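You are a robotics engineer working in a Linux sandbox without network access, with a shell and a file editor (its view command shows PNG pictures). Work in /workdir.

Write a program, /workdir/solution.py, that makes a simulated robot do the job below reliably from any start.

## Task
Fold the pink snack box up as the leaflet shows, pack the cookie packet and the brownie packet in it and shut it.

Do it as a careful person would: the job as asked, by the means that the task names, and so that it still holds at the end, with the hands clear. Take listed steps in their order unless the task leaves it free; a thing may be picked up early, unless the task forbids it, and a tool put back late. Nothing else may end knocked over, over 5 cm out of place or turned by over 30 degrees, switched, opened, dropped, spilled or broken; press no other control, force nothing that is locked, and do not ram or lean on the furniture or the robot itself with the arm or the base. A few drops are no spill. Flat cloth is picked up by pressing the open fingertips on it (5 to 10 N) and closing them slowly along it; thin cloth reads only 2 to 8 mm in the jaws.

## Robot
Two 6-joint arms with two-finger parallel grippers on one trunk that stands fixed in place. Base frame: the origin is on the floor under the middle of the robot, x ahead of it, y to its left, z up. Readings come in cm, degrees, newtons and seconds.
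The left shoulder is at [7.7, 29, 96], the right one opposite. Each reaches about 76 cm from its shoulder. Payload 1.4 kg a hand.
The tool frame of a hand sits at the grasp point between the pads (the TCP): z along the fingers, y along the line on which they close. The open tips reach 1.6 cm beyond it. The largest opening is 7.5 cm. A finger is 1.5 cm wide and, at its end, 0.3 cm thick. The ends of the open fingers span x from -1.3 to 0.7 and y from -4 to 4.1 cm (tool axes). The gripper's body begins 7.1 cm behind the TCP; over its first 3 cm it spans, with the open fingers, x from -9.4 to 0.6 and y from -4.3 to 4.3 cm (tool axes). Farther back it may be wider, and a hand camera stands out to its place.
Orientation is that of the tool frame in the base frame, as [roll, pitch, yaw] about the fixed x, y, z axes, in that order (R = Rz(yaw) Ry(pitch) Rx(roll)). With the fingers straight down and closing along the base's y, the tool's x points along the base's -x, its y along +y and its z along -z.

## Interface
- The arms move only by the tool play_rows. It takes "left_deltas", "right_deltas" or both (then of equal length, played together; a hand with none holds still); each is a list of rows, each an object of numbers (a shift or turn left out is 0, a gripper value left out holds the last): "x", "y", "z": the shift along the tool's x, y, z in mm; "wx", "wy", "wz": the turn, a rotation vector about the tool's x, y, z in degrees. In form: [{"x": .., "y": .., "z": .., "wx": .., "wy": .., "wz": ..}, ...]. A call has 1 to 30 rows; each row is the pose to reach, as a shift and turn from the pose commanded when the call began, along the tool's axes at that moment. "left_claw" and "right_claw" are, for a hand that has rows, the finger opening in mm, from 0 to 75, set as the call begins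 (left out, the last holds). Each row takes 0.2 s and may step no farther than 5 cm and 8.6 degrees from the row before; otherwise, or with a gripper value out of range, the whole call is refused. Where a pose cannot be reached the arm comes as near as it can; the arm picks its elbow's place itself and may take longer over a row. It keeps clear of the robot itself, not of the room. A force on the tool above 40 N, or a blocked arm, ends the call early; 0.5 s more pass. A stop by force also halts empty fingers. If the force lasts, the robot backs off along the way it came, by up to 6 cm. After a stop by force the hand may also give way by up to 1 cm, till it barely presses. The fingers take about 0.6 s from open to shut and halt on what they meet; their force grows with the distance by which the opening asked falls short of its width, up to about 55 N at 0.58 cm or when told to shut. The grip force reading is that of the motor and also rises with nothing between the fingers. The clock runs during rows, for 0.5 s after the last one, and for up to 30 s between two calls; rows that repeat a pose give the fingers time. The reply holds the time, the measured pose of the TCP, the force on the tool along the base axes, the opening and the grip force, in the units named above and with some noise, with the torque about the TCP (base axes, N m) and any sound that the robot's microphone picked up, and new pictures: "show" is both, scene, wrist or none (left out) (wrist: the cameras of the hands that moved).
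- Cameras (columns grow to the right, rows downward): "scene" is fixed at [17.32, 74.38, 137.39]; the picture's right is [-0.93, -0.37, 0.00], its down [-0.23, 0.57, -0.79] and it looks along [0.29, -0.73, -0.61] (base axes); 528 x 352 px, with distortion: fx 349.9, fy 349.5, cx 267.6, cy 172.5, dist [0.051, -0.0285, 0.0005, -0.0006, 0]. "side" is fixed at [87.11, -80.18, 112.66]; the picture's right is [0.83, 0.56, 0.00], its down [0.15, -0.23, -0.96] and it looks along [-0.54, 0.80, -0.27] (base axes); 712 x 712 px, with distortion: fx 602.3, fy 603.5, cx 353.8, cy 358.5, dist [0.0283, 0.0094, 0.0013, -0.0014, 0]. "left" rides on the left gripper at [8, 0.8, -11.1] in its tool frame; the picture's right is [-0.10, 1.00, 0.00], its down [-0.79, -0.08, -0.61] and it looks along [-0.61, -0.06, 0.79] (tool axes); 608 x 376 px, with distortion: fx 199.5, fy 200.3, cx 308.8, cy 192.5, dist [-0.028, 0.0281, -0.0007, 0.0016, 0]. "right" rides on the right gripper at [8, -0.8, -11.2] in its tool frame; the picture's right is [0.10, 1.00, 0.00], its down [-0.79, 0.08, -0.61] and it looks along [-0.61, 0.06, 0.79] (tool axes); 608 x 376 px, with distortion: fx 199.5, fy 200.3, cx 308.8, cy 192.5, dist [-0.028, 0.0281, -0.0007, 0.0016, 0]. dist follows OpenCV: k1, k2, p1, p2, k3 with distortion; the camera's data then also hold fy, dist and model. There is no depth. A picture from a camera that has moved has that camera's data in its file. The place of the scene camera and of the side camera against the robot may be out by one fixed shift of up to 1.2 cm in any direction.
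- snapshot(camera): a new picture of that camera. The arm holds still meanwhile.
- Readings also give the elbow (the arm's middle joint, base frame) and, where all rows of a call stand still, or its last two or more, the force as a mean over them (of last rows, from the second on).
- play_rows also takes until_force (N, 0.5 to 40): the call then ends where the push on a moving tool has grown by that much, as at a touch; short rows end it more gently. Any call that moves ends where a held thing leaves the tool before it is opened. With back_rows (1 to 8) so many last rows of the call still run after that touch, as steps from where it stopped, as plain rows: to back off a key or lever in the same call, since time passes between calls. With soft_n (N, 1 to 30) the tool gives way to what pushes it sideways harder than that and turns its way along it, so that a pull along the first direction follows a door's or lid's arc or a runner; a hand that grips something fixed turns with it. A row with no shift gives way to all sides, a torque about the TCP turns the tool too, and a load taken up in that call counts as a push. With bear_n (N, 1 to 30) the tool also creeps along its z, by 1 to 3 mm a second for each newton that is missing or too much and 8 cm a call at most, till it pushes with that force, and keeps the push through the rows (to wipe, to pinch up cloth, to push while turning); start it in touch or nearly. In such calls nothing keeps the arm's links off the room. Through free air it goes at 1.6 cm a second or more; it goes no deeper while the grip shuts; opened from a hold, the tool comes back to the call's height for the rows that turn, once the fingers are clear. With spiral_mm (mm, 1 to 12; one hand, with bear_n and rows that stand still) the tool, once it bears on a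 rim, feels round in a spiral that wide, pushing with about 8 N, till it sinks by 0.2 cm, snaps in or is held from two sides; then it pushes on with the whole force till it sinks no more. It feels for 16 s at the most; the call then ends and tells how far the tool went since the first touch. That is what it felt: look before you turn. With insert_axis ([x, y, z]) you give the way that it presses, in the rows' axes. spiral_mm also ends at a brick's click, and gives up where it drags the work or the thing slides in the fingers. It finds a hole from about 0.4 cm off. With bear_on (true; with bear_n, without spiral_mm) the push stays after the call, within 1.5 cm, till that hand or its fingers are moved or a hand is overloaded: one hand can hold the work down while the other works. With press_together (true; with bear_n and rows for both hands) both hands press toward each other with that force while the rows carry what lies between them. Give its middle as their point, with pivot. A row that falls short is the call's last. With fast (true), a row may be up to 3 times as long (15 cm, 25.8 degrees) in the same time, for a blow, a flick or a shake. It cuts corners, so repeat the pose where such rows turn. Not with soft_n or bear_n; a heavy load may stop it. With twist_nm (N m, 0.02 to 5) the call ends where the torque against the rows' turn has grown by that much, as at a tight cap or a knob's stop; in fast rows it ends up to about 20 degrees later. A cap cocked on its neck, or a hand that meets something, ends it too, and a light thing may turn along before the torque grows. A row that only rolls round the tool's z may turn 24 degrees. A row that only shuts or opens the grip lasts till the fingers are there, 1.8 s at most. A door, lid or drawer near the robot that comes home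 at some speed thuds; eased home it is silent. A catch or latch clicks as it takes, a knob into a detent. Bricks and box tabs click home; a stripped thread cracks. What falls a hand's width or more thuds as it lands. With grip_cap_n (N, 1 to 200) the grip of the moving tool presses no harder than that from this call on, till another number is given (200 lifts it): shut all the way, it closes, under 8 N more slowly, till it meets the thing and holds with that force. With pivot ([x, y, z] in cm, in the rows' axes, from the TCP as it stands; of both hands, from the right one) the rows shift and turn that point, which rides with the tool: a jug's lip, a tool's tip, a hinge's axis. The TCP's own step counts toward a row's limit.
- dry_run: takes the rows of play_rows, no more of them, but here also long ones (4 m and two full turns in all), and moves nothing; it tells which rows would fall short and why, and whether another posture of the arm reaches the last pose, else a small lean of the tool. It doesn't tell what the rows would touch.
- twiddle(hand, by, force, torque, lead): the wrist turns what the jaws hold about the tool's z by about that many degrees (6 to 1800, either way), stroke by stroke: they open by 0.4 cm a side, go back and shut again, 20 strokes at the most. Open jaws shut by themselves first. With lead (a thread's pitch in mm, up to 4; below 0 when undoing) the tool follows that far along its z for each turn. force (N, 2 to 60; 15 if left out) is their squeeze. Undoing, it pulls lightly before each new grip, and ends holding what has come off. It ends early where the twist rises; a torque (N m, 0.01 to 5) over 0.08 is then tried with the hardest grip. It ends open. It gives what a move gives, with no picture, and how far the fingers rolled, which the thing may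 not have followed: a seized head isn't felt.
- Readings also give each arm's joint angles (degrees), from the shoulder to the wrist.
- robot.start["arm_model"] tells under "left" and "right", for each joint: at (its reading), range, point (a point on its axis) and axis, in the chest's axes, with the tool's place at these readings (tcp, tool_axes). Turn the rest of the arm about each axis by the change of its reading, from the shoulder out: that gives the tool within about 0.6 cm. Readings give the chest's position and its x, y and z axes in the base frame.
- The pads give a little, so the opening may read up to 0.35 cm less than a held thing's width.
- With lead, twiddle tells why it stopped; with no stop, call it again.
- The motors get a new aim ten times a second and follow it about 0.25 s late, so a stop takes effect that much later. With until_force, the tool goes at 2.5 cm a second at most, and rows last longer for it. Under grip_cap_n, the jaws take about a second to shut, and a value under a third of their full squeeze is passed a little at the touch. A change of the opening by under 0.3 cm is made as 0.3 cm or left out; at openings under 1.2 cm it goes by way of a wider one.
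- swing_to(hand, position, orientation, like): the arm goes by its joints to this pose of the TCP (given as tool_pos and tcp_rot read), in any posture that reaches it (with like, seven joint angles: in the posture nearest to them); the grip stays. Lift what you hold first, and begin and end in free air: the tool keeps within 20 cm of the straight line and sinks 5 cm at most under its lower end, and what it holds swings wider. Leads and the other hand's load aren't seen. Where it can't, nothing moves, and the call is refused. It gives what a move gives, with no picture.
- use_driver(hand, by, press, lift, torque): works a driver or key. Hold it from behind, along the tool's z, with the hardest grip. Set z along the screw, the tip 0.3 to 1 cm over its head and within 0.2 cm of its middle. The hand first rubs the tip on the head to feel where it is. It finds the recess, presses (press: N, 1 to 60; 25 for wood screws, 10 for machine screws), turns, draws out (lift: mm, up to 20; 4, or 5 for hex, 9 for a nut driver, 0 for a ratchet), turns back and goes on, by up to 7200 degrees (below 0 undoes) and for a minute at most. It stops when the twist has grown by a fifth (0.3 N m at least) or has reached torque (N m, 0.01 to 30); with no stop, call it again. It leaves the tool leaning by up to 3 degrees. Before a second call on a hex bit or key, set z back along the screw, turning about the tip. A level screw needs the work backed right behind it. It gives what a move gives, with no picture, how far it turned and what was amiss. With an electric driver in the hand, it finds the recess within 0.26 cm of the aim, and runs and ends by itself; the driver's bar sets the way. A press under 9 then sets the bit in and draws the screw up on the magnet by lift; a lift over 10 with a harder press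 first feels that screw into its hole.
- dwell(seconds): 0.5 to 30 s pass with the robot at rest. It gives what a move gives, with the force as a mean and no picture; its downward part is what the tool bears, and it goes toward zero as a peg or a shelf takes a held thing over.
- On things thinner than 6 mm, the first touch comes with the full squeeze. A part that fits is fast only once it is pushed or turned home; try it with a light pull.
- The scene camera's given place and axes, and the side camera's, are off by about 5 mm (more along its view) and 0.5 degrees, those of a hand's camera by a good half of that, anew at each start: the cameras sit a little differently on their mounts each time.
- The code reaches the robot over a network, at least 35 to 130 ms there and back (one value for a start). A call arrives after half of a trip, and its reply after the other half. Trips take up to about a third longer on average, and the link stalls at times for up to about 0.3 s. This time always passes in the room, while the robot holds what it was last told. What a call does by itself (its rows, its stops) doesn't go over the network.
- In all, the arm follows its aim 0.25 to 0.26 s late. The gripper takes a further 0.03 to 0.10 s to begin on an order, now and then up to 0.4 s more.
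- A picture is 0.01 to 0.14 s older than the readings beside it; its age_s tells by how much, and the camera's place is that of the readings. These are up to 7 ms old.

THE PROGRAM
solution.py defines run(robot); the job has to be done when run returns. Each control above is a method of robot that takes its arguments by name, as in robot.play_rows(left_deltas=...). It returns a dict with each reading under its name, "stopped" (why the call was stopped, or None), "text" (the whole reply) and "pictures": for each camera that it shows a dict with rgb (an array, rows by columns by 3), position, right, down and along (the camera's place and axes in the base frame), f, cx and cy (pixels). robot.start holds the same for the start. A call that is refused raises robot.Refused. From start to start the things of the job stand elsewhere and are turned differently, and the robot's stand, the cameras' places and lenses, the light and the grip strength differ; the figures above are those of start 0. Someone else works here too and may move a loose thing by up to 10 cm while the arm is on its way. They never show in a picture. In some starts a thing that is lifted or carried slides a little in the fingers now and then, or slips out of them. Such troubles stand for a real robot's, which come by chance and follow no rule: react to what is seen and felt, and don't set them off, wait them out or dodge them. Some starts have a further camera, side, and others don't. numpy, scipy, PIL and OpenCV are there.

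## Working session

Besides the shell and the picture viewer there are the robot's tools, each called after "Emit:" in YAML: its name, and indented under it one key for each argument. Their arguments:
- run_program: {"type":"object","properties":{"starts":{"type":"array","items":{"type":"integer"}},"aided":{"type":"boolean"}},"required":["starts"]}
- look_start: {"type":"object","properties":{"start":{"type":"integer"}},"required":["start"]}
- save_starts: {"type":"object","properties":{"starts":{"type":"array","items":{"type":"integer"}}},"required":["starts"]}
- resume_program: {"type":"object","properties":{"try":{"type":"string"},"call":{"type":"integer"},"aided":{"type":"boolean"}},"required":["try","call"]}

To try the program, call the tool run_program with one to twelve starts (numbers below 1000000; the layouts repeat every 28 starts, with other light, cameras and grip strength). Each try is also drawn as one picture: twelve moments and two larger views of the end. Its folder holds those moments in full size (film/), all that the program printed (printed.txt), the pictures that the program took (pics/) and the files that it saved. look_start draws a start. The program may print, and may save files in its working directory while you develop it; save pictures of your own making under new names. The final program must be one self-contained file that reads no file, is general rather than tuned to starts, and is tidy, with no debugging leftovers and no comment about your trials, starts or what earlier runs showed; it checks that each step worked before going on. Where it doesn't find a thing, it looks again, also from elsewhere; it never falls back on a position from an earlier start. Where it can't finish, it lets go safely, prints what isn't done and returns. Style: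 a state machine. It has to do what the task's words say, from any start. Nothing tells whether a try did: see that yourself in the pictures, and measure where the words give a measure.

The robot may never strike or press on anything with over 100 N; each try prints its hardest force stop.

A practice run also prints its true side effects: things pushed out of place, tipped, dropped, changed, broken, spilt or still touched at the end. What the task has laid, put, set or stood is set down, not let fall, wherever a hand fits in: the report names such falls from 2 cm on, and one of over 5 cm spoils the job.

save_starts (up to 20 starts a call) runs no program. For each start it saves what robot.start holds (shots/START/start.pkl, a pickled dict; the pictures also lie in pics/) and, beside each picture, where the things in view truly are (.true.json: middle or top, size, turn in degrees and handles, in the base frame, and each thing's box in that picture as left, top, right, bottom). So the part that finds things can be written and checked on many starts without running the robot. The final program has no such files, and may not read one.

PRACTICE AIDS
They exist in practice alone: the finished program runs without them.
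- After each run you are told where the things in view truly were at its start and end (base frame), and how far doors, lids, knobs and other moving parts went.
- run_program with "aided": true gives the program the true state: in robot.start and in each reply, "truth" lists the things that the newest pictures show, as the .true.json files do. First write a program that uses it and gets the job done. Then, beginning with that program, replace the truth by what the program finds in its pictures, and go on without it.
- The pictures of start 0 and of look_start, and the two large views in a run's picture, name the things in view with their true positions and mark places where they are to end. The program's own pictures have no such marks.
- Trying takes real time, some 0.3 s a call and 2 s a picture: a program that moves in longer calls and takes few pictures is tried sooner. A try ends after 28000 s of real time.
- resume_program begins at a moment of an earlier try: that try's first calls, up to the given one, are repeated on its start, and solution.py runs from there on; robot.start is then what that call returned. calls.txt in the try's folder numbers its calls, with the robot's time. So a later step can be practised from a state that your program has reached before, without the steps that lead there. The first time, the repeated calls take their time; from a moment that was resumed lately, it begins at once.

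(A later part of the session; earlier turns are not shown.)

```bash
cd /workdir; cat runs/026_start25/out.txt | tail -40; ls fk/; ps aux | grep -c fake.py
```

```text
resume /workdir/runs/025_start25/ck_207_take_lid.key 0.05
212 carried l -8.3,-2.0,3.7 F -0,0,1 w 0.88 F=89 B=89 efR=90 ebR=90 oR=90 iR=96 efL=90 ebL=90 oL=90 tL=85 iL=96 br=54.5,-27.2,77.6,-130 box=43.4,4.8,-90
216 look  l 0.78 n117 d 0.5,-0.2,-1.0  
== 217 t501 -> take_snack F=89 B=89 tuck=-1 efR=90 tR=84 iR=96 efL=90 ebL=90 oL=90 tL=84 iL=95 br=54.5,-27.2,77.6,-130 box=43.4,4.8,-90
Traceback (most recent call last):
  File "solution.py", line 2210, in run
    pickle.dump((state, s.n, freeze(job)), open(f'ck_{s.n:03d}_{state}.pkl', 'wb')); g.robot, g.reply = s, reply
    ~~~~~~~~~~~^^^^^^^^^^^^^^^^^^^^^^^^^^^^^^^^^^^^^^^^^^^^^^^^^^^^^^^^^^^^^^^^^^^^
_pickle.PicklingError: Can't pickle <class '<run_path>.View'>: import of module '<run_path>' failed

1ls: cannot access 'fk/': No such file or directory
```

```bash
cd /workdir; wc -l src/*.py
```

```text
   360 src/arm.py
   143 src/dev.py
    25 src/dev0.py
     8 src/devv.py
  1045 src/job.py
   134 src/kin.py
   174 src/model.py
    67 src/rig0.py
   366 src/see.py
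  2322 total
```

```bash
cd /workdir; cat fkall.sh; cat mk.sh; cat src/dev.py; cat src/devv.py; cat src/model.py
```

```text
#!/bin/bash
# kinematic dry runs of the given layouts, from a frozen copy; results in fk/N.txt
mkdir -p fk; cat src/kin.py src/model.py src/see.py src/arm.py src/job.py src/devv.py src/dev.py > fk/solution.py; cp fake.py fk/; ln -sfn ../shots fk/shots
cd fk; for s in "$@"; do OMP_NUM_THREADS=1 OPENBLAS_NUM_THREADS=1 nice -n 19 python3 fake.py $s > $s.txt 2>&1; done
#!/bin/bash
# mk.sh [STOP_AT [RESUME_AS]] ; extra experiment file in $X
cat src/kin.py src/model.py src/see.py src/arm.py src/job.py src/devv.py src/dev.py $X > solution.py
[ -n "$1" ] && echo "STOP_AT = '$1'" >> solution.py
[ -n "$2" ] && echo "RESUME_AS = '$2'" >> solution.py
python3 -m py_compile solution.py
import pickle, os, builtins, glob, json
from PIL import Image
np.set_printoptions(precision=2, suppress=True, linewidth=160)
REAL = 'runs' in os.getcwd()
_out = open('out.txt', 'w') if REAL else None
def print(*a, **k):
    builtins.print(*a, file=_out, flush=True)
TRUE = {'front wall':'front','back wall':'back','right front ear':'ear_fR','left front ear':'ear_fL','right back ear':'ear_bR','left back ear':'ear_bL','right outer wall':'outerR','left outer wall':'outerL','right wall top':'topR','left wall top':'topL','right inner wall':'innerR','left inner wall':'innerL','lid':'lid','right lid wing':'wingR','left lid wing':'wingL','tuck flap':'tuck'}
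def truth_of(rep):
    out = {}
    for t in rep.get('truth') or []:
        n = t['name']
        out['box' if n == 'pink snack box' else TRUE.get(n[15:], n)] = t
    return out
SHORT = lambda k: k.replace('ear_', 'e').replace('outer', 'o').replace('inner', 'i').replace('top', 't').replace('wing', 'w').replace('front', 'F').replace('back', 'B')
_last = {}
def tline(rep, full=False):
    t = truth_of(rep); b = t.get('box'); now = {SHORT(k): round(t[k]['now']) for k in HINGES if k in t}
    for n in SNACKS:
        p = t.get(n + ' packet')
        if p: now[n[:2]] = f"{p['centre'][0]},{p['centre'][1]},{p['centre'][2]},{p['yaw']:.0f}" + (f",t{p['tilt']}" if p['tilt'] else '')
    if b: now['box'] = f"{b['centre'][0]},{b['centre'][1]},{b['yaw']:.0f}" + (f",t{b['tilt']},z{b['centre'][2]}" if b['tilt'] else '')
    out = ' '.join(f'{k}={v}' for k, v in now.items() if (v != 0 if full else v != _last.get(k, 0)))
    _last.update(now); return out
class Spy:
    def __init__(s, robot): s.robot = robot; s.start = robot.start; s.log = [dict(robot.start, call='start', n=0)]; s.n = 0; s.rig = None
    def __getattr__(s, name):
        if name.startswith('__'): raise AttributeError(name)
        def f(**k):
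            r = getattr(s.robot, name)(**k); s.n += 1
            e = dict(r, call=name, n=s.n, wall=time.time())
            if s.rig:
                e['cmd'] = {h: a.command.copy() for h, a in s.rig.arms.items()}; e['x'] = s.rig.world.x.copy(); e['P'] = s.rig.world.P.astype('f4') if name == 'snapshot' else None
                if name == 'snapshot': e['balls'] = s.rig.balls()
            s.log.append(e)
            if r.get('stopped'): print(s.n, 'STOP', r['stopped'])
            for l in r['text'].split('\n'):
                if ('sound' in l or 'heard' in l or 'click' in l or 'thud' in l or 'short' in l) : print(s.n, '  >>', l[:150])
            return r
        return f
def brief(g, h, tag='', at=None):
    if not REAL: return
    a = g.arms[h]; B = g.world.box(); at = a.goal.at if at is None else at; f = lambda v, n: ','.join(f'{x:.{n}f}' for x in v)
    print(g.robot.n, tag, h[0], f(apply(inv(B) @ a.pose(), at), 1), 'F', f(B[:3, :3].T @ a.force(), 0), 'w', round(a.opening, 2), tline(g.reply))
def use_truth(g, spread=2.0):
    for k, t in truth_of(g.reply).items():
        if k in HINGES: g.world.expect(spread if abs(t['now']) > 0.5 else 0.3, **{k: t['now']})
def report(g, fit, views, tag=''):
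    if not REAL: return
    W = g.world; t = truth_of(g.robot.log[-1]); b = t.get('box')
    for v in views: Image.fromarray(overlay(W, v, 1)).save(f'o{g.robot.n:03d}_{v.name}.jpg', quality=90)
    err = ' '.join(f"{SHORT(k)}={W.angle(k):.0f}" + (f"/{t[k]['now']:.0f}" if k in t else '') for k in HINGES if W.doubt(k) > 0.4 and (abs(W.angle(k) - t[k]['now']) > 2.5 if k in t else abs(W.angle(k)) > 3))
    x = W.x[W.PLACE]
    print(g.robot.n, 'look', tag, '+'.join(v.name[0] for v in views), f"{fit['share']:.2f} n{fit['seen'].sum():.0f}", (f"d {x[0]-b['centre'][0]:.1f},{x[1]-b['centre'][1]:.1f},{(x[2]-b['yaw']+180)%360-180:.1f}" if b else f'{x}'), err, f'tip {W.x[40]:.0f}/{b["tilt"] if b else 0}' if W.x[40] > 1 else '')
def explain(j, side, cost, poses, other):
    import sys
    poses = [(*p, other)[:4] for p in poses]; tr = [j.rig.trouble(side, *p) for p in poses]; n = int(np.argmax(tr)); T, w, F, other = poses[n]; who = sys._getframe(1)
    while who.f_code.co_name in ('choose', 'plan_push', 'pusher'): who = who.f_back
    if max(tr) < (0.7 if REAL else float(os.environ.get('TR', 0.7))) or (who.f_code.co_name in ('plan_ear', 'place_blank') and cost > 3.9): return
    gaps = j.rig.gaps(side, T, w, F, other); i = np.maximum(ROOM - gaps, 0).argmax(); S_ = T; T = as_step(T).T; b = arm_balls(side, T, w); pg = panel_gaps(F, b)[:, i]
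    what = NAMES[pg.argmin()] if pg.min() < gaps[i] + 0.01 else 'table' if b[i, 2] - b[i, 3] - j.world.x[36] < gaps[i] + 0.01 else 'shelf' if b[i, 0] < 25 else 'other'
    print(' plan', who.f_code.co_name, side[0], f'cost {cost:.1f} worst {n}/{len(poses)} {tr[n]:.1f} strain {j.rig.arms[side].strain(S_):.1f} ball {i} gap {gaps[i]:.1f} {what}', solve_arm(side, T)[0].round().astype(int))
def spotted(j, name, view, T, share):
    if not REAL: return
    p = truth_of(j.rig.robot.log[-1]).get(name + ' packet'); im = view.rgb.copy()
    cv2.polylines(im, [view.project(j.world.camera(view), apply(T, np.c_[SNACK_OUTLINE, [0] * 4])).round().astype(np.int32)], True, (0, 255, 0))
    Image.fromarray(im).save(f's{j.rig.robot.n:03d}_{name}.jpg', quality=90)
    print(j.rig.robot.n, 'spot', name, view.name[0], f'{share:.2f}', *((T[:3, 3] - p['centre']).round(1), round((math.degrees(math.atan2(T[1, 0], T[0, 0])) - p['yaw'] + 90) % 180 - 90)) if p else [T[:3, 3]])
def upgrade(j):
    if isinstance(j.snacks, list):
        j.snacks = {n: pose(rot(UP, a), (*c, 77.65)) for n, (c, a) in zip(SNACKS, j.snacks)}; j.bends = {}; j.rig.clicks = 0; j.mind_snacks()
        for a in j.rig.arms.values(): a.load = NO_BALLS
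def after_lock(self):
    self.world.expect(0.2, front=88.5, back=88.5, **{n + S: angle for n, angle in LOCKED.items() for S in 'LR'})
    self.world.loosen(0.4, 1.5)
    self.hold('right', 0); self.let_go('right', back=7); self.park('right')
    self.carry([self.imagine((43.5, y, -90)) for y in (1, 3, 5)]); self.let_go('left', back=7)
    self.world.loosen(0.4, 1.5); self.survey('left', ('base',))
    return 'take_snack'
Job.after_lock = after_lock
def shot(g, *cams, tag=''):
    fit, views = g.look(*cams); report(g, fit, views, tag); return fit
def down(p, yaw=0, tilt=0, head=None):
    R = rot(UP, yaw) @ np.diag([-1.0, 1, -1]); a = math.radians(yaw if head is None else head)
    return pose(rot([math.sin(a), -math.cos(a), 0], tilt) @ R, p)
def dev_begin(g):
    W = g.world; b = truth_of(g.reply)['box']
    for i, v in zip(range(37, 40), (*b['centre'][:2], b['yaw'])): W.forget(i, v, 0.4)
    for h in BASE: g.swing(h, g.arms[h].pose())
    c = np.array(b['centre'])
    for h, sg in (('right', -1), ('left', 1)):
        hd = math.degrees(math.atan2(c[1]-sg*30, c[0]-6)); dist = math.hypot(c[1]-sg*30, c[0]-6); t0 = np.clip((dist-38)*2, 8, 45)
        if h == 'right': g.move({'left': down((28, 46, 97))}, speed=20)
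        for k, (yaw, z, w) in enumerate(((0, 12, 7.5), (55, 9, 0), (-55, 9, 7.5))):
            T = down(c + (0, 0, z), hd+yaw, t0, hd); T[:3, 3] += -T[:3, 0]*[3, 3, 0]
            while slack(h, T) < 5: T[:2, 3] -= (cos(hd), sin(hd))
            g.move({h: T}, speed=20, turn=40, claws={h: w}); g.look(h, *(['scene'] if (h, k) == ('right', 0) else []))
        if h == 'right': g.move({'right': down((30, -22, 95), 30, 10)}, speed=20, turn=40)
def start_no():
    return int(re.findall(r'start(\d+)', os.getcwd())[-1]) if REAL else int(os.environ.get('ST', 21))
import re
VAR = lambda: start_no() // 28
def key_of(rep): return f"{start_no()}_{rep['time']:.1f}_{rep['left_tool_pos'][0]:.1f}_{rep['right_tool_pos'][1]:.1f}"
def run(robot):
    s = Spy(robot); state = 'begin'
    if robot.start['time'] <= 1: job = Job(s)
    else:
        found = []
        for f in glob.glob(f'/workdir/runs/*start{start_no()}*/ck_*.key'):
            k = json.load(open(f)); found.append((abs(k['time'] - robot.start['time']) + sum(np.abs(np.subtract(k[n], robot.start[n])).sum() for n in ('left_tool_pos', 'right_tool_pos')), f))
        d, f = min(found); print('resume', f, round(d, 2))
        state, s.n, job = pickle.load(open(f[:-4] + '.pkl', 'rb')); job = thaw(job); upgrade(job); job.rig.robot = s; job.rig.take(robot.start)
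        state = RESUME_AS or state
    s.rig = g = job.rig
    try:
        count = 0
        while state and state != STOP_AT and count < 60:
            state = getattr(job, state)(); count += 1
            if 'time' not in s.log[-1]: g.take(s.dwell(seconds=0.5))
            last = s.log[-1]; print(f"== {s.n} t{last['time']:.0f} ->", state, tline(last, True) if REAL else '')
            if REAL:
                g.robot = None; reply, g.reply = g.reply, None
                pickle.dump((state, s.n, freeze(job)), open(f'ck_{s.n:03d}_{state}.pkl', 'wb')); g.robot, g.reply = s, reply
                json.dump({'time': last['time'], **{n: list(map(float, last[n])) for n in ('left_tool_pos', 'right_tool_pos')}}, open(f'ck_{s.n:03d}_{state}.key', 'w'))
    except Exception:
        import traceback; print(traceback.format_exc())
    finally:
        if REAL: pickle.dump(s.log, open('log.pkl', 'wb'))
def freeze(o, memo=None):
    memo = {} if memo is None else memo
    if type(o).__name__ in ('Job', 'Rig', 'Arm', 'World', 'Step'):
        if id(o) not in memo:
            memo[id(o)] = d = {'__class': type(o).__name__}; d.update({k: freeze(v, memo) for k, v in o.__dict__.items()})
        return memo[id(o)]
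    return {k: freeze(v, memo) for k, v in o.items()} if isinstance(o, dict) else o
def thaw(d, memo=None):
    memo = {} if memo is None else memo
    if isinstance(d, dict) and '__class' in d:
        if id(d) not in memo:
            memo[id(d)] = o = object.__new__(globals()[d['__class']]); o.__dict__.update({k: thaw(v, memo) for k, v in d.items() if k != '__class'})
        return memo[id(d)]
    return {k: thaw(v, memo) for k, v in d.items()} if isinstance(d, dict) else d
STOP_AT = RESUME_AS = None
def overlay(W, view, scale=2, x=None):
    T = W.camera(view, x); fr = W.frames(x); im = cv2.resize(view.rgb, None, fx=scale, fy=scale, interpolation=cv2.INTER_CUBIC)
    rim = W.rim(view, T, fr, (W.x if x is None else x)[W.FOLD])
    if len(rim.point):
        d, found = W.seek(view, rim, np.full(len(rim.point), 3.0))
        for a, g_, b_, f, dd in zip(rim.pixel, rim.gap, rim.band, found, d):
            cv2.circle(im, tuple(int(v) for v in (a+0.5)*scale), 2 if scale > 1 else 1, ((0,255,0) if g_ else (0,0,255) if b_ else (0,255,255)) if f and abs(dd) < 1.6 else ((255,0,0) if g_ or b_ else (255,160,0)), -1)
    return im


# ---------------------------------------------------------------- the box
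# Box frame: x along the long walls, y toward the lid, z up from the table; cm.
CARD = 0.26
HALF_X, HALF_Y, WALL = 8.83, 6.15, 5.33


def _mirror(points):
    return [(-x, y) for x, y in points[::-1]]


def _panels():
    """name: (parent, point on the crease, axis of the fold, outline on the flat blank)."""
    arc = [(math.cos(a), -11.48 + math.sin(a)) for a in np.radians([180, 135, 90, 45, 0])]
    tuck = [(7.33, 23.45), (7.33, 26.2), (6.8, 27.4), (5.6, 27.95)]
    P = {'base': (None, (0, 0), (1, 0), [(-8.83, -6.15), (8.83, -6.15), (8.83, 6.15), (-8.83, 6.15)]),
         'front': ('base', (0, -6.15), (-1, 0),
                   [(-8.5, -11.48)] + arc + [(8.5, -11.48), (8.5, -6.15), (-8.5, -6.15)]),
         'back': ('base', (0, 6.15), (1, 0), [(-8.5, 6.15), (8.5, 6.15), (8.5, 11.48), (-8.5, 11.48)]),
         'lid': ('back', (0, 11.48), (1, 0), [(-7.69, 11.48), (7.69, 11.48), (7.69, 23.45), (-7.69, 23.45)]),
         'tuck': ('lid', (0, 23.45), (1, 0), tuck + _mirror(tuck))}
    ear = [(8.5, 6.5), (13.8, 6.5), (14.2, 6.9), (14.2, 9.7), (11.7, 11.08), (8.5, 11.3)]
    inner = [(14.81, -5.95), (19.9, -5.68), (19.9, -4.4), (20.17, -4.2), (20.17, -2.3), (19.9, -2.1)]
    wing = [(7.69, 11.7), (8.5, 11.8), (9.2, 12.2), (10.2, 13.27), (11.25, 14.85), (12.12, 16.75),
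            (12.12, 21.25), (7.69, 22.8)]
    for s, sign in (('R', 1), ('L', -1)):
        for name, parent, x, outline in (
                ('ear_f', 'front', 8.5, [(a, -b) for a, b in ear[::-1]]),
                ('ear_b', 'back', 8.5, ear),
                ('outer', 'base', 8.83, [(8.83, -6.28), (14.14, -6.28), (14.14, 6.28), (8.83, 6.28)]),
                ('top', 'outer' + s, 14.14, [(14.14, -5.98), (14.81, -5.98), (14.81, 5.98), (14.14, 5.98)]),
                ('inner', 'top' + s, 14.81, inner + [(a, -b) for a, b in inner[::-1]]),
                ('wing', 'lid', 7.69, wing)):
            P[name + s] = (parent, (sign * x, 0), (0, -sign), outline if sign > 0 else _mirror(outline))
    return P


PANELS = _panels()
NAMES = list(PANELS)
HINGES = NAMES[1:]
PARENT = [-1] + [NAMES.index(PANELS[n][0]) for n in HINGES]
PIVOT = np.array([[*PANELS[n][1], CARD / 2] for n in NAMES])
AXIS = np.array([[*PANELS[n][2], 0.0] for n in NAMES])
OUTLINE = [np.array(PANELS[n][3], float) for n in NAMES]
CARRIES = np.eye(len(NAMES), dtype=bool)
for _k in range(1, len(NAMES)):
    CARRIES[:, _k] |= CARRIES[:, PARENT[_k]]


def panel_frames(B, angles):
    """For each panel, the map from the flat blank to where the panel is."""
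    frames = [B]
    for k in range(1, len(NAMES)):
        R = rot(AXIS[k], angles[k - 1])
        frames.append(frames[PARENT[k]] @ pose(R, PIVOT[k] - R @ PIVOT[k]))
    return np.array(frames)


def fold_state(**angles):
    return np.array([float(angles.get(n, angles.get(n[:-1], 0.0))) for n in HINGES])


def inside(outline, P):
    a, b = outline, np.roll(outline, -1, 0)
    x, y = P[:, :1], P[:, 1:2]
    crosses = (a[:, 1] > y) != (b[:, 1] > y)
    at = a[:, 0] + (y - a[:, 1]) * (b[:, 0] - a[:, 0]) / (b[:, 1] - a[:, 1] + 1e-12)
    return (crosses & (x < at)).sum(1) % 2 == 1


def _edge_points(spacing=0.45):
    """Points on the panels' rims: panel, place, outward normal, and the panel joined there (-1: cut edge)."""
    rows = []
    slots = [np.array([(x - 0.22, y - 1.2), (x - 0.22, y + 1.2), (x + 0.22, y + 1.2), (x + 0.22, y - 1.2)])
             for x in (-8.13, 8.13) for y in (-3.25, 3.25)]
    for k, outline in list(enumerate(OUTLINE)) + [(0, s) for s in slots]:
        for a, b in zip(outline, np.roll(outline, -1, 0)):
            length = np.linalg.norm(b - a)
            if length < 0.9:
                continue
            n = np.array([b[1] - a[1], a[0] - b[0]]) / length
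            for s in np.linspace(0.3, length - 0.3, max(2, int(length / spacing))):
                p = a + (b - a) * s / length
                joined = [j for j in range(len(NAMES)) if (PARENT[j] == k or PARENT[k] == j)
                          and inside(OUTLINE[j], (p + 0.05 * n)[None])[0]]
                near = any(inside(OUTLINE[j], (p + 0.3 * n)[None])[0] for j in range(len(NAMES)) if j != k)
                if joined and PARENT[k] == joined[0]:
                    continue
                rows.append([k, *p, CARD / 2, *n, 0, joined[0] if joined else -1, near, not any(outline is o for o in OUTLINE)])
    rows = np.array(rows, float)
    return rows[:, 0].astype(int), rows[:, 1:4], rows[:, 4:7], rows[:, 7].astype(int), rows[:, 9] > 0


RIM_PANEL, RIM_POINT, RIM_NORMAL, RIM_JOINED, RIM_SLOT = _edge_points()


def first_hit(frames, eye, targets):
    """Along the rays from the eye through the targets: the first panel met, and at what share of the way."""
    share = np.full(len(targets), np.inf)
    panel = np.full(len(targets), -1)
    for k, F in enumerate(frames):
        e = (eye - F[:3, 3]) @ F[:3, :3]
        d = (targets - eye) @ F[:3, :3]
        for z in (0.0, CARD):
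            s = (z - e[2]) / np.where(np.abs(d[:, 2]) < 1e-9, 1e-9, d[:, 2])
            P = e[:2] + d[:, :2] * s[:, None]
            i = np.nonzero((s > 0) & (s < share) & (P > OUTLINE[k].min(0)).all(1) & (P < OUTLINE[k].max(0)).all(1))[0]
            i = i[inside(OUTLINE[k], P[i])]
            share[i], panel[i] = s[i], k
    return panel, share


def _fences():
    """For each panel, the lines (normal, offset) of its convex hull, padded to one length."""
    fences = []
    for outline in OUTLINE:
        a = cv2.convexHull(outline.astype(np.float32))[:, 0].astype(float)
        n = (np.roll(a, -1, 0) - a)[:, ::-1] * (1, -1)
        n *= np.sign(((a - a.mean(0)) * n).sum(1))[:, None] / np.linalg.norm(n, axis=1, keepdims=True)
        fences.append(np.resize(np.c_[n, -(a * n).sum(1)], (12, 3)))
    return np.array(fences)


FENCES = _fences()


def panel_gaps(frames, balls):
    """The gap between each panel and each ball; the least one if several sets of frames are given."""
    frames = np.reshape(frames, (-1, len(NAMES), 4, 4))
    P = frames[..., :3, :3].swapaxes(-1, -2) @ (balls[:, :3].T - frames[..., :3, 3:])
    beside = (FENCES[..., :2] @ P[..., :2, :] + FENCES[..., 2:]).max(-2)
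    return np.hypot(np.maximum(beside, 0), P[..., 2, :] - CARD / 2).min(0) - CARD / 2 - balls[:, 3]


# ---------------------------------------------------------------- the packets
SNACKS = ('cookie', 'brownie')
SNACK_OUTLINE = np.array([(-2.6, -5.0), (2.6, -5.0), (2.6, 5.0), (-2.6, 5.0)])
SNACK_BALLS = np.array([(x, y, 0, 1.2) for x in (-1.5, 1.5) for y in (-3.9, -1.3, 1.3, 3.9)])
SNACK_MIDDLE, BOARD = 1.05, 0.6


def carried(T, balls):
    return np.c_[apply(T, balls[:, :3]), balls[:, 3]]


# ---------------------------------------------------------------- the hand
FINGER_BALLS = 48


@functools.lru_cache(None)
def hand_balls(opening):
    """Balls (x, y, z, radius in the tool frame) that cover the fingers, the gripper and its camera."""
    balls = []
    for sign in (-1, 1):
        for z, xs, r in ((1.4, (0.4, -0.4), 0.22), (0.7, (0.45, -0.2, -0.8), 0.25), (0.0, (0.5, -0.4, -1.2), 0.28),
                         (-0.8, (0.55, -0.5, -1.6), 0.38), (-1.8, (0.5, -0.8, -2.0), 0.6),
                         (-3.0, (0.3, -1.2, -2.6), 0.85), (-4.4, (0.1, -1.8, -3.7), 1.15),
                         (-5.8, (0.0, -2.5, -5.0, -7.5), 1.2)):
            balls += [(x, sign * (opening / 2 + r), z, r) for x in xs]
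    balls += [(x, y, -7.9, 1.6) for x in (-0.6, -3.1, -5.7, -8.2) for y in (-3.3, -1.1, 1.1, 3.3)]
    balls += [(-4.4, 0, z, 3.4) for z in (-11, -14, -16.7)]
    balls += [(x, 0, -11.5, 0.8) for x in (0.5, 2.5, 4.5, 6.3)] + [(8.2, 0, -11.4, 1.7)]
    return np.array(balls)


def arm_balls(side, T, opening):
    """The hand's balls and those of the arm's links, in the base frame."""
    hand = hand_balls(round(float(opening), 1))
    S, E, P, W = solve_arm(side, T)[2]
    links = [(*(W + (P - W) * s), 3.8) for s in (0.5, 1.0)]
    links += [(*(P + (E - P) * s), 3.8) for s in np.linspace(0.15, 1, 7)]
    links += [(*(E + (S - E) * s), 4.5) for s in np.linspace(0.15, 1, 6)]
    return np.vstack([carried(T, hand), links])
```

```bash
cd /workdir; cat src/arm.py
```

```text
# ---------------------------------------------------------------- moving
STIFFNESS = np.array([80.0, 80.0, 80.0, 10.0, 10.0, 10.0]) * math.pi / 180    # N m per degree
FRICTION = np.array([0.3, 0.95, 0.85, 0.8, 0.72, 0.75])                       # degrees of lag
SWEEP = np.array([1.0, 1.0, 0.8, 0.5, 0.4, 0.25])                             # how far each joint carries the hand
TIP = np.array([0.0, 0.0, 1.6])
OTHER = {'left': 'right', 'right': 'left'}
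NO_BALLS = np.zeros((0, 4))
SHELF_X, SHELF_Z = 16.7, 86.2
ROOM = np.r_[np.clip(0.16 * (1.2 - hand_balls(0.0)[:, 2]), 0, 1.8), [2.0] * 15]


def shelf_gaps(balls):
    """The gaps between an arm's balls and the beam that the arms stand on."""
    P = balls[:, :3]
    gaps = np.hypot(np.maximum(P[:, 0] - SHELF_X, 0), np.maximum(np.abs(P[:, 2] - SHELF_Z) - 5.3, 0)) - balls[:, 3]
    gaps[-5:] = np.inf
    return gaps


class Step:
    """A pose to pass through, with the force that the fingertips are to exert there."""

    def __init__(self, T, force=(0, 0, 0), at=TIP):
        self.T, self.force, self.at = T, np.array(force, float), np.array(at, float)

    def moved(self, shift):
        return Step(pose(None, shift) @ self.T, self.force, self.at)

    def back(self, distance):
        return Step(self.T @ pose(None, (0, 0, -distance)), at=self.at)

    def pushing(self, force):
        return Step(self.T, force, self.at)

    def toward(self, other, s):
        at = other.at
        A, B = self.T @ pose(None, at), other.T @ pose(None, at)
        return Step(blend(A, B, s) @ pose(None, -at), self.force + s * (other.force - self.force), at)


def as_step(step):
    return step if isinstance(step, Step) else Step(step)


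class Arm:
    """Turns true poses and forces into commands for a soft arm with joint friction."""

    def __init__(self, side, world, start):
        self.side, self.world = side, world
        self.command = read_pose(start, side)
        self.joints = solve_arm(side, self.command)[0]
        self.opening = start[side + '_gripper_width']
        self.way, self.learnt = np.zeros(6), np.zeros((2, 6))
        self.nudge, self.nudged_at = np.zeros(6), self.joints
        self.wanted = self.joints
        self.goal = Step(self.pose())
        self.load = NO_BALLS
        self.in_step = False

    def ordered(self, step):
        """The joint angles that would be ordered for this step, and the reach that it leaves to spare."""
        q, spare, _ = solve_arm(self.side, step.T)
        q = q - self.world.x[World.OFFSET[self.side]]
        return q + self.give(q, step) if step.force.any() else q, spare

    def strain(self, step):
        """0 for a step well within the arm's limits, over 3 for one beyond them."""
        q, spare = self.ordered(as_step(step))
        room = min((q - LIMITS[:, 0]).min(), (LIMITS[:, 1] - q).min(), (q[2] - 28) * 0.7, spare * 12)
        return (max(11 - room, 0) / 5) ** 2

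    def faded(self, joints):
        """The part of the last picture's correction that still holds at these joint angles."""
        return self.nudge * math.exp(-np.sum(((joints - self.nudged_at) / 40.0) ** 2))

    def local(self, joints):
        M = shifted(self.world.lens[self.side], self.world.x[World.MOUNT[self.side]])
        return shifted(M, self.faded(joints)) @ inv(M)

    def pose(self):
        return forward(self.side, self.joints + self.world.x[World.OFFSET[self.side]])[0] @ self.local(self.joints)

    def balls(self):
        return np.vstack([arm_balls(self.side, self.pose(), self.opening), carried(self.pose(), self.load)])

    def joints_for(self, T):
        offset = self.world.x[World.OFFSET[self.side]]
        q = solve_arm(self.side, T)[0] - offset
        return solve_arm(self.side, T @ inv(self.local(q)))[0] - offset

    def give(self, q, step):
        T, J = forward(self.side, q)
        return J.T @ np.r_[step.force, np.cross(T[:3, :3] @ step.at / 100, step.force)] / STIFFNESS

    def lag(self, q):
        """How far each joint stays behind its command, by the way that it last went."""
        T = forward(self.side, q)[0]
        load = np.linalg.norm((apply(T, (-TOOL_OFF, 0, -LINK6)) - BASE[self.side])[:2]) - 30
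        band = FRICTION + (0, 0.037 * load, 0, 0, 0, 0)
        up, down = band + self.learnt[0], self.learnt[1] - band
        return (up + down) / 2 + self.way * (up - down) / 2 - (0, 0.1 + 0.012 * load, 0, 0, 0, 0)

    def plan(self, steps):
        commands = []
        for step in steps:
            q = self.joints_for(step.T)
            self.way = np.clip(self.way + 10 * (q - self.wanted), -1, 1)
            self.wanted, self.goal = q, step
            aimed = np.clip(q + self.lag(q) + self.give(q, step), LIMITS[:, 0] + 0.5, LIMITS[:, 1] - 0.5)
            commands.append(forward(self.side, aimed)[0])
        return commands

    def rows(self, commands):
        back, rows = inv(self.command), []
        for T in commands:
            D = back @ T
            rows.append(dict(zip(('x', 'y', 'z', 'wx', 'wy', 'wz'), map(float, np.r_[D[:3, 3] * 10, turn_of(D[:3, :3])]))))
        self.command = commands[-1]
        return rows

    def learn(self):
        """In free air, what is left between the wanted and the reached joint angles is friction."""
        error = self.wanted - self.joints
        self.learnt = np.clip(self.learnt + 0.8 * error * np.array([self.way > 0.8, self.way < -0.8]), -0.8, 0.8)

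    def anchor(self):
        """Take the place that the hand has got to as the place that it was sent to."""
        self.goal = Step(self.pose(), self.goal.force, self.goal.at)
        self.wanted = self.joints_for(self.goal.T)

    def force(self):
        """The force that the fingertips exert, from how far the joints stand off their command."""
        T, J = forward(self.side, self.joints)
        off = solve_arm(self.side, self.command)[0] - self.joints - self.lag(self.joints)
        lever = T[:3, :3] @ self.goal.at / 100
        A = (J[:3] + np.cross(J[3:].T, lever).T).T / STIFFNESS[:, None]
        return np.linalg.lstsq(A, off, rcond=None)[0]


class Rig:
    """The robot's two arms and cameras, and what has been seen with them."""

    def __init__(self, robot):
        self.robot, self.reply = robot, robot.start
        self.world = World(robot.start)
        self.arms = {s: Arm(s, self.world, robot.start) for s in BASE}
        self.things, self.clicks = NO_BALLS, 0

    def take(self, reply):
        self.reply = reply
        self.clicks += reply['text'].count('click')
        for side, arm in self.arms.items():
            arm.joints = solve_arm(side, read_pose(reply, side))[0]
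            arm.opening = reply[side + '_gripper_width']
        return reply

    def swing(self, side, T):
        arm = self.arms[side]
        q = arm.joints_for(T)
        C = forward(side, q)[0]
        angles = Rotation.from_matrix(C[:3, :3]).as_euler('xyz', degrees=True)
        self.take(self.robot.swing_to(hand=side, position=C[:3, 3].tolist(), orientation=angles.tolist()))
        arm.command, arm.goal, arm.wanted, arm.in_step = C, Step(T), arm.joints, True
        arm.way = np.clip((q - arm.joints) / FRICTION, -1, 1)

    def move(self, paths, speed=12.0, turn=30.0, claws=None, rest=1, **options):
        """Lead the hands through these steps together; speed in cm and turn in degrees a second."""
        claws = claws or {}
        paths = {s: [as_step(p) for p in (path if isinstance(path, list) else [path])]
                 for s, path in paths.items()}
        for side in claws:
            paths.setdefault(side, [self.arms[side].goal])
        count = max(len(p) for p in paths.values())
        paths = {s: [self.arms[s].goal] + p + [p[-1]] * (count - len(p)) for s, p in paths.items()}
        shares = [max(max(np.linalg.norm(apply(p[i].T, TIP) - apply(p[i + 1].T, TIP)) / speed,
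                          np.linalg.norm(turn_of(p[i].T[:3, :3].T @ p[i + 1].T[:3, :3])) / turn,
                          np.linalg.norm(p[i].force - p[i + 1].force) / 15, 1e-3) for p in paths.values()) / 0.2
                  for i in range(count)]
        ends = np.r_[0, np.cumsum(shares)]
        marks = np.interp(np.linspace(0, ends[-1], math.ceil(ends[-1]) + 1)[1:], ends, np.arange(count + 1))
        parts = [(min(int(m), count - 1), m - min(int(m), count - 1)) for m in marks] + [(count - 1, 1.0)] * rest
        commands = {s: self.arms[s].plan([p[i].toward(p[i + 1], k) for i, k in parts]) for s, p in paths.items()}
        return self.play(commands, claws, **options)

    def play(self, commands, claws, **options):
        dense = {s: [] for s in commands}
        for i in range(len(next(iter(commands.values())))):
            last = {s: dense[s][-1] if i else self.arms[s].command for s in commands}
            n = max(math.ceil(max(np.linalg.norm(last[s][:3, 3] - c[i][:3, 3]) / 4.8,
                                  np.linalg.norm(turn_of(last[s][:3, :3].T @ c[i][:3, :3])) / 8.3, 0.1))
                    for s, c in commands.items())
            for s, c in commands.items():
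                dense[s] += [blend(last[s], c[i], (k + 1) / n) for k in range(n)]
        for k in range(0, len(next(iter(dense.values()))), 30):
            call = {s + '_deltas': self.arms[s].rows(c[k:k + 30]) for s, c in dense.items()}
            call.update({s + '_claw': float(np.clip(w * 10, 0, 75)) for s, w in claws.items()})
            reply = self.take(self.robot.play_rows(**call, **options))
            if reply['stopped'] or 'out of reach' in reply['text']:
                for side in BASE if reply['stopped'] else commands:
                    arm = self.arms[side]
                    arm.command = forward(side, arm.joints + (0 if reply['stopped'] else arm.lag(arm.joints)))[0]
                    arm.wanted, arm.goal, arm.in_step = arm.joints, Step(arm.pose(), at=arm.goal.at), False
                return False
        return True

    def insist(self, paths, speed=12.0, rest=1, **options):
        """Move, and go on where the move stops only because card has slid between the fingers."""
        goals = {side: arm.goal for side, arm in self.arms.items()}
        goals.update({side: path[-1] if isinstance(path, list) else path for side, path in paths.items()})
        done = self.move(paths, speed, rest=rest, **options)
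        for _ in range(3):
            if not done and 'held thing' in (self.reply['stopped'] or ''):
                done = self.move(goals, speed, rest=rest)
        return done

    def miss(self, side):
        arm = self.arms[side]
        return apply(arm.goal.T, arm.goal.at) - apply(arm.pose(), arm.goal.at)

    def settle(self, side, within=0.12, tries=3):
        """In free air: correct the command until the fingertips are where they should be."""
        arm = self.arms[side]
        for _ in range(tries):
            arm.learn()
            if np.linalg.norm(self.miss(side)) < within:
                break
            error = arm.joints_for(arm.goal.T) - arm.joints
            arm.way = np.where(np.abs(error) > 0.12, np.sign(error), 0.7 * arm.way)
            self.play({side: arm.plan([arm.goal] * 2)}, {})

    def touch(self, side, step, way=-UP):
        """Go to this step and on along the way until the fingertips stop. Gives how far past it they got."""
        arm, reached = self.arms[side], []
        for depth in np.arange(0.45, 2.5, 0.45):
            self.move({side: step.moved(way * depth)}, speed=2.5)
            reached.append((apply(arm.pose(), step.at) - apply(step.T, step.at)) @ way)
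            if len(reached) > 1 and reached[-1] - reached[-2] < 0.2:
                break
        arm.goal = step.moved(way * reached[-1])
        arm.wanted = arm.joints_for(arm.goal.T)
        return reached[-1]

    def room(self, balls, frames, other):
        """For each ball, the gap to the card, the table, the packets and the other arm."""
        other = np.vstack([other, self.things])
        near = (cdist(balls[:, :3], other[:, :3]) - other[:, 3]).min(1) - 1.0
        fixed = np.minimum(balls[:, 2] - self.world.x[World.TABLE], near) - balls[:, 3]
        return np.minimum(fixed, panel_gaps(frames, balls).min(0))

    def gaps(self, side, step, opening, frames, other):
        """For each ball of the arm at this step, the gap to the nearest thing."""
        step = as_step(step)
        balls = arm_balls(side, step.T, opening)
        shelf = shelf_gaps(balls)
        if shelf.min() < 4 + np.linalg.norm(step.force) / 2:
            shelf = shelf_gaps(arm_balls(side, forward(side, self.arms[side].ordered(step)[0])[0], opening))
        return np.minimum(shelf, self.room(balls, frames, other))

    def trouble(self, side, step, opening, frames, other):
        """How near this step comes to a collision or to the arm's limits; 0 where there is room."""
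        lack = np.maximum(ROOM - self.gaps(side, step, opening, frames, other), 0)
        return float((lack ** 2).max() + 0.05 * (lack ** 2).sum()) + self.arms[side].strain(step)

    def route(self, side, T, opening):
        """Joint angles on a short way to this pose that keeps clear of everything."""
        arm, frames = self.arms[side], self.world.frames()
        other = self.arms[OTHER[side]].balls()
        a, b = solve_arm(side, arm.goal.T)[0], solve_arm(side, T)[0]

        def gaps(q):
            T = forward(side, q)[0]
            own = self.gaps(side, T, opening, frames, other)
            return np.r_[own, self.room(carried(T, arm.load), frames, other)] if len(arm.load) else own
        ends = gaps(a), gaps(b)

        def lack(q):
            need = np.minimum(ends[0] + 0.06 * np.abs(q - a).max(), ends[1] + 0.06 * np.abs(q - b).max())
            return (np.minimum(need, 2.2) - 0.2 - gaps(q)).max()

        def dense(path):
            return [p + (q - p) * s for p, q in zip(path, path[1:])
                    for s in np.linspace(0, 1, int(np.abs((q - p) * SWEEP).max() / 2.5) + 2)[1:]]

        random, paths = np.random.default_rng(0), [[a, b]]
        for k in range(500):
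            size = random.uniform(0.2, 1.5)
            shift = size * (random.normal(0, 1, 6) * (9, 6, 8, 14, 14, 10) - (0, 12, 0, 0, 0, 0))
            shares = [random.random()] if k % 2 else [0.3 * random.random(), 1 - 0.3 * random.random()]
            vias = [a + s * (b - a) + shift + size * random.normal(0, 4, 6) for s in shares]
            paths.append([a, *np.clip(vias, LIMITS[:, 0] + 3, LIMITS[:, 1] - 3), b])
        paths.sort(key=lambda path: np.linalg.norm(np.diff(path, axis=0) * SWEEP, axis=1).sum())
        best, least = paths[0], np.inf
        for path in paths:
            points, worst = path[1:-1] + list(random.permutation(dense(path))), 0.0
            for q in points:
                worst = max(worst, lack(q))
                if worst >= least:
                    break
            else:
                best, least = path, worst
                if least <= 0:
                    break
        if least > 0: print('route', side, 'lack', round(least, 2))  #D
        return dense(best)

    def travel(self, side, goal, opening=None):
        """Bring the hand to this step through free air."""
        goal = as_step(goal)
        arm = self.arms[side]
        for _ in range(2):
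            if not arm.in_step:
                self.swing(side, arm.goal.T)
            route = self.route(side, goal.T, max(opening or 0, arm.opening))
            path = [Step(forward(side, q)[0], at=goal.at) for q in route[:-1]] + [goal]
            if self.move({side: path}, speed=18, turn=40, claws=None if opening is None else {side: opening}):
                return True
        return False

    def balls(self):
        return np.vstack([arm.balls() for arm in self.arms.values()])

    def view(self, camera):
        view = View(camera, self.robot.snapshot(camera=camera)['pictures'][camera])
        if camera in BASE:
            arm = self.arms[camera]
            view.joints = arm.joints = solve_arm(camera, view.given @ inv(self.world.lens[camera]))[0]
            view.nudge = arm.faded(arm.joints)
        view.balls = self.balls()
        return view

    def adopt(self, fit, views):
        self.world.accept(fit, views)
        for view in views:
            if view.name in BASE:
                self.arms[view.name].nudge, self.arms[view.name].nudged_at = view.nudge, view.joints

    def look(self, *cameras, otherwise=()):
        """Take pictures and fit the estimate to them, starting from it and from each of these other states."""
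        views, world = [self.view(c) for c in cameras], self.world
        for view in views:
            if view.name in BASE:
                world.fit_tips(view, self.arms[view.name].opening)
        x, P, fits = world.x, world.P, []
        for state in (x, *otherwise):
            world.x, world.P = x.copy(), P.copy()
            world.suppose(state)
            fits.append(world.search(views))
        fit = max(fits, key=lambda fit: fit['score'])
        if fit['share'] < 0.7:
            world.x, world.P = fit['x'].copy(), P.copy()
            world.loosen(1.5, 5)
            world.expect(8.0, **{n: world.angle(n) for n in HINGES if world.doubt(n) > 0.3})
            again = world.search(views)
            fit = again if again['score'] > fit['score'] + 8 else fit
        world.x, world.P = x, P
        if fit['share'] > 0.5:
            self.adopt(fit, views)
        return fit, views
```

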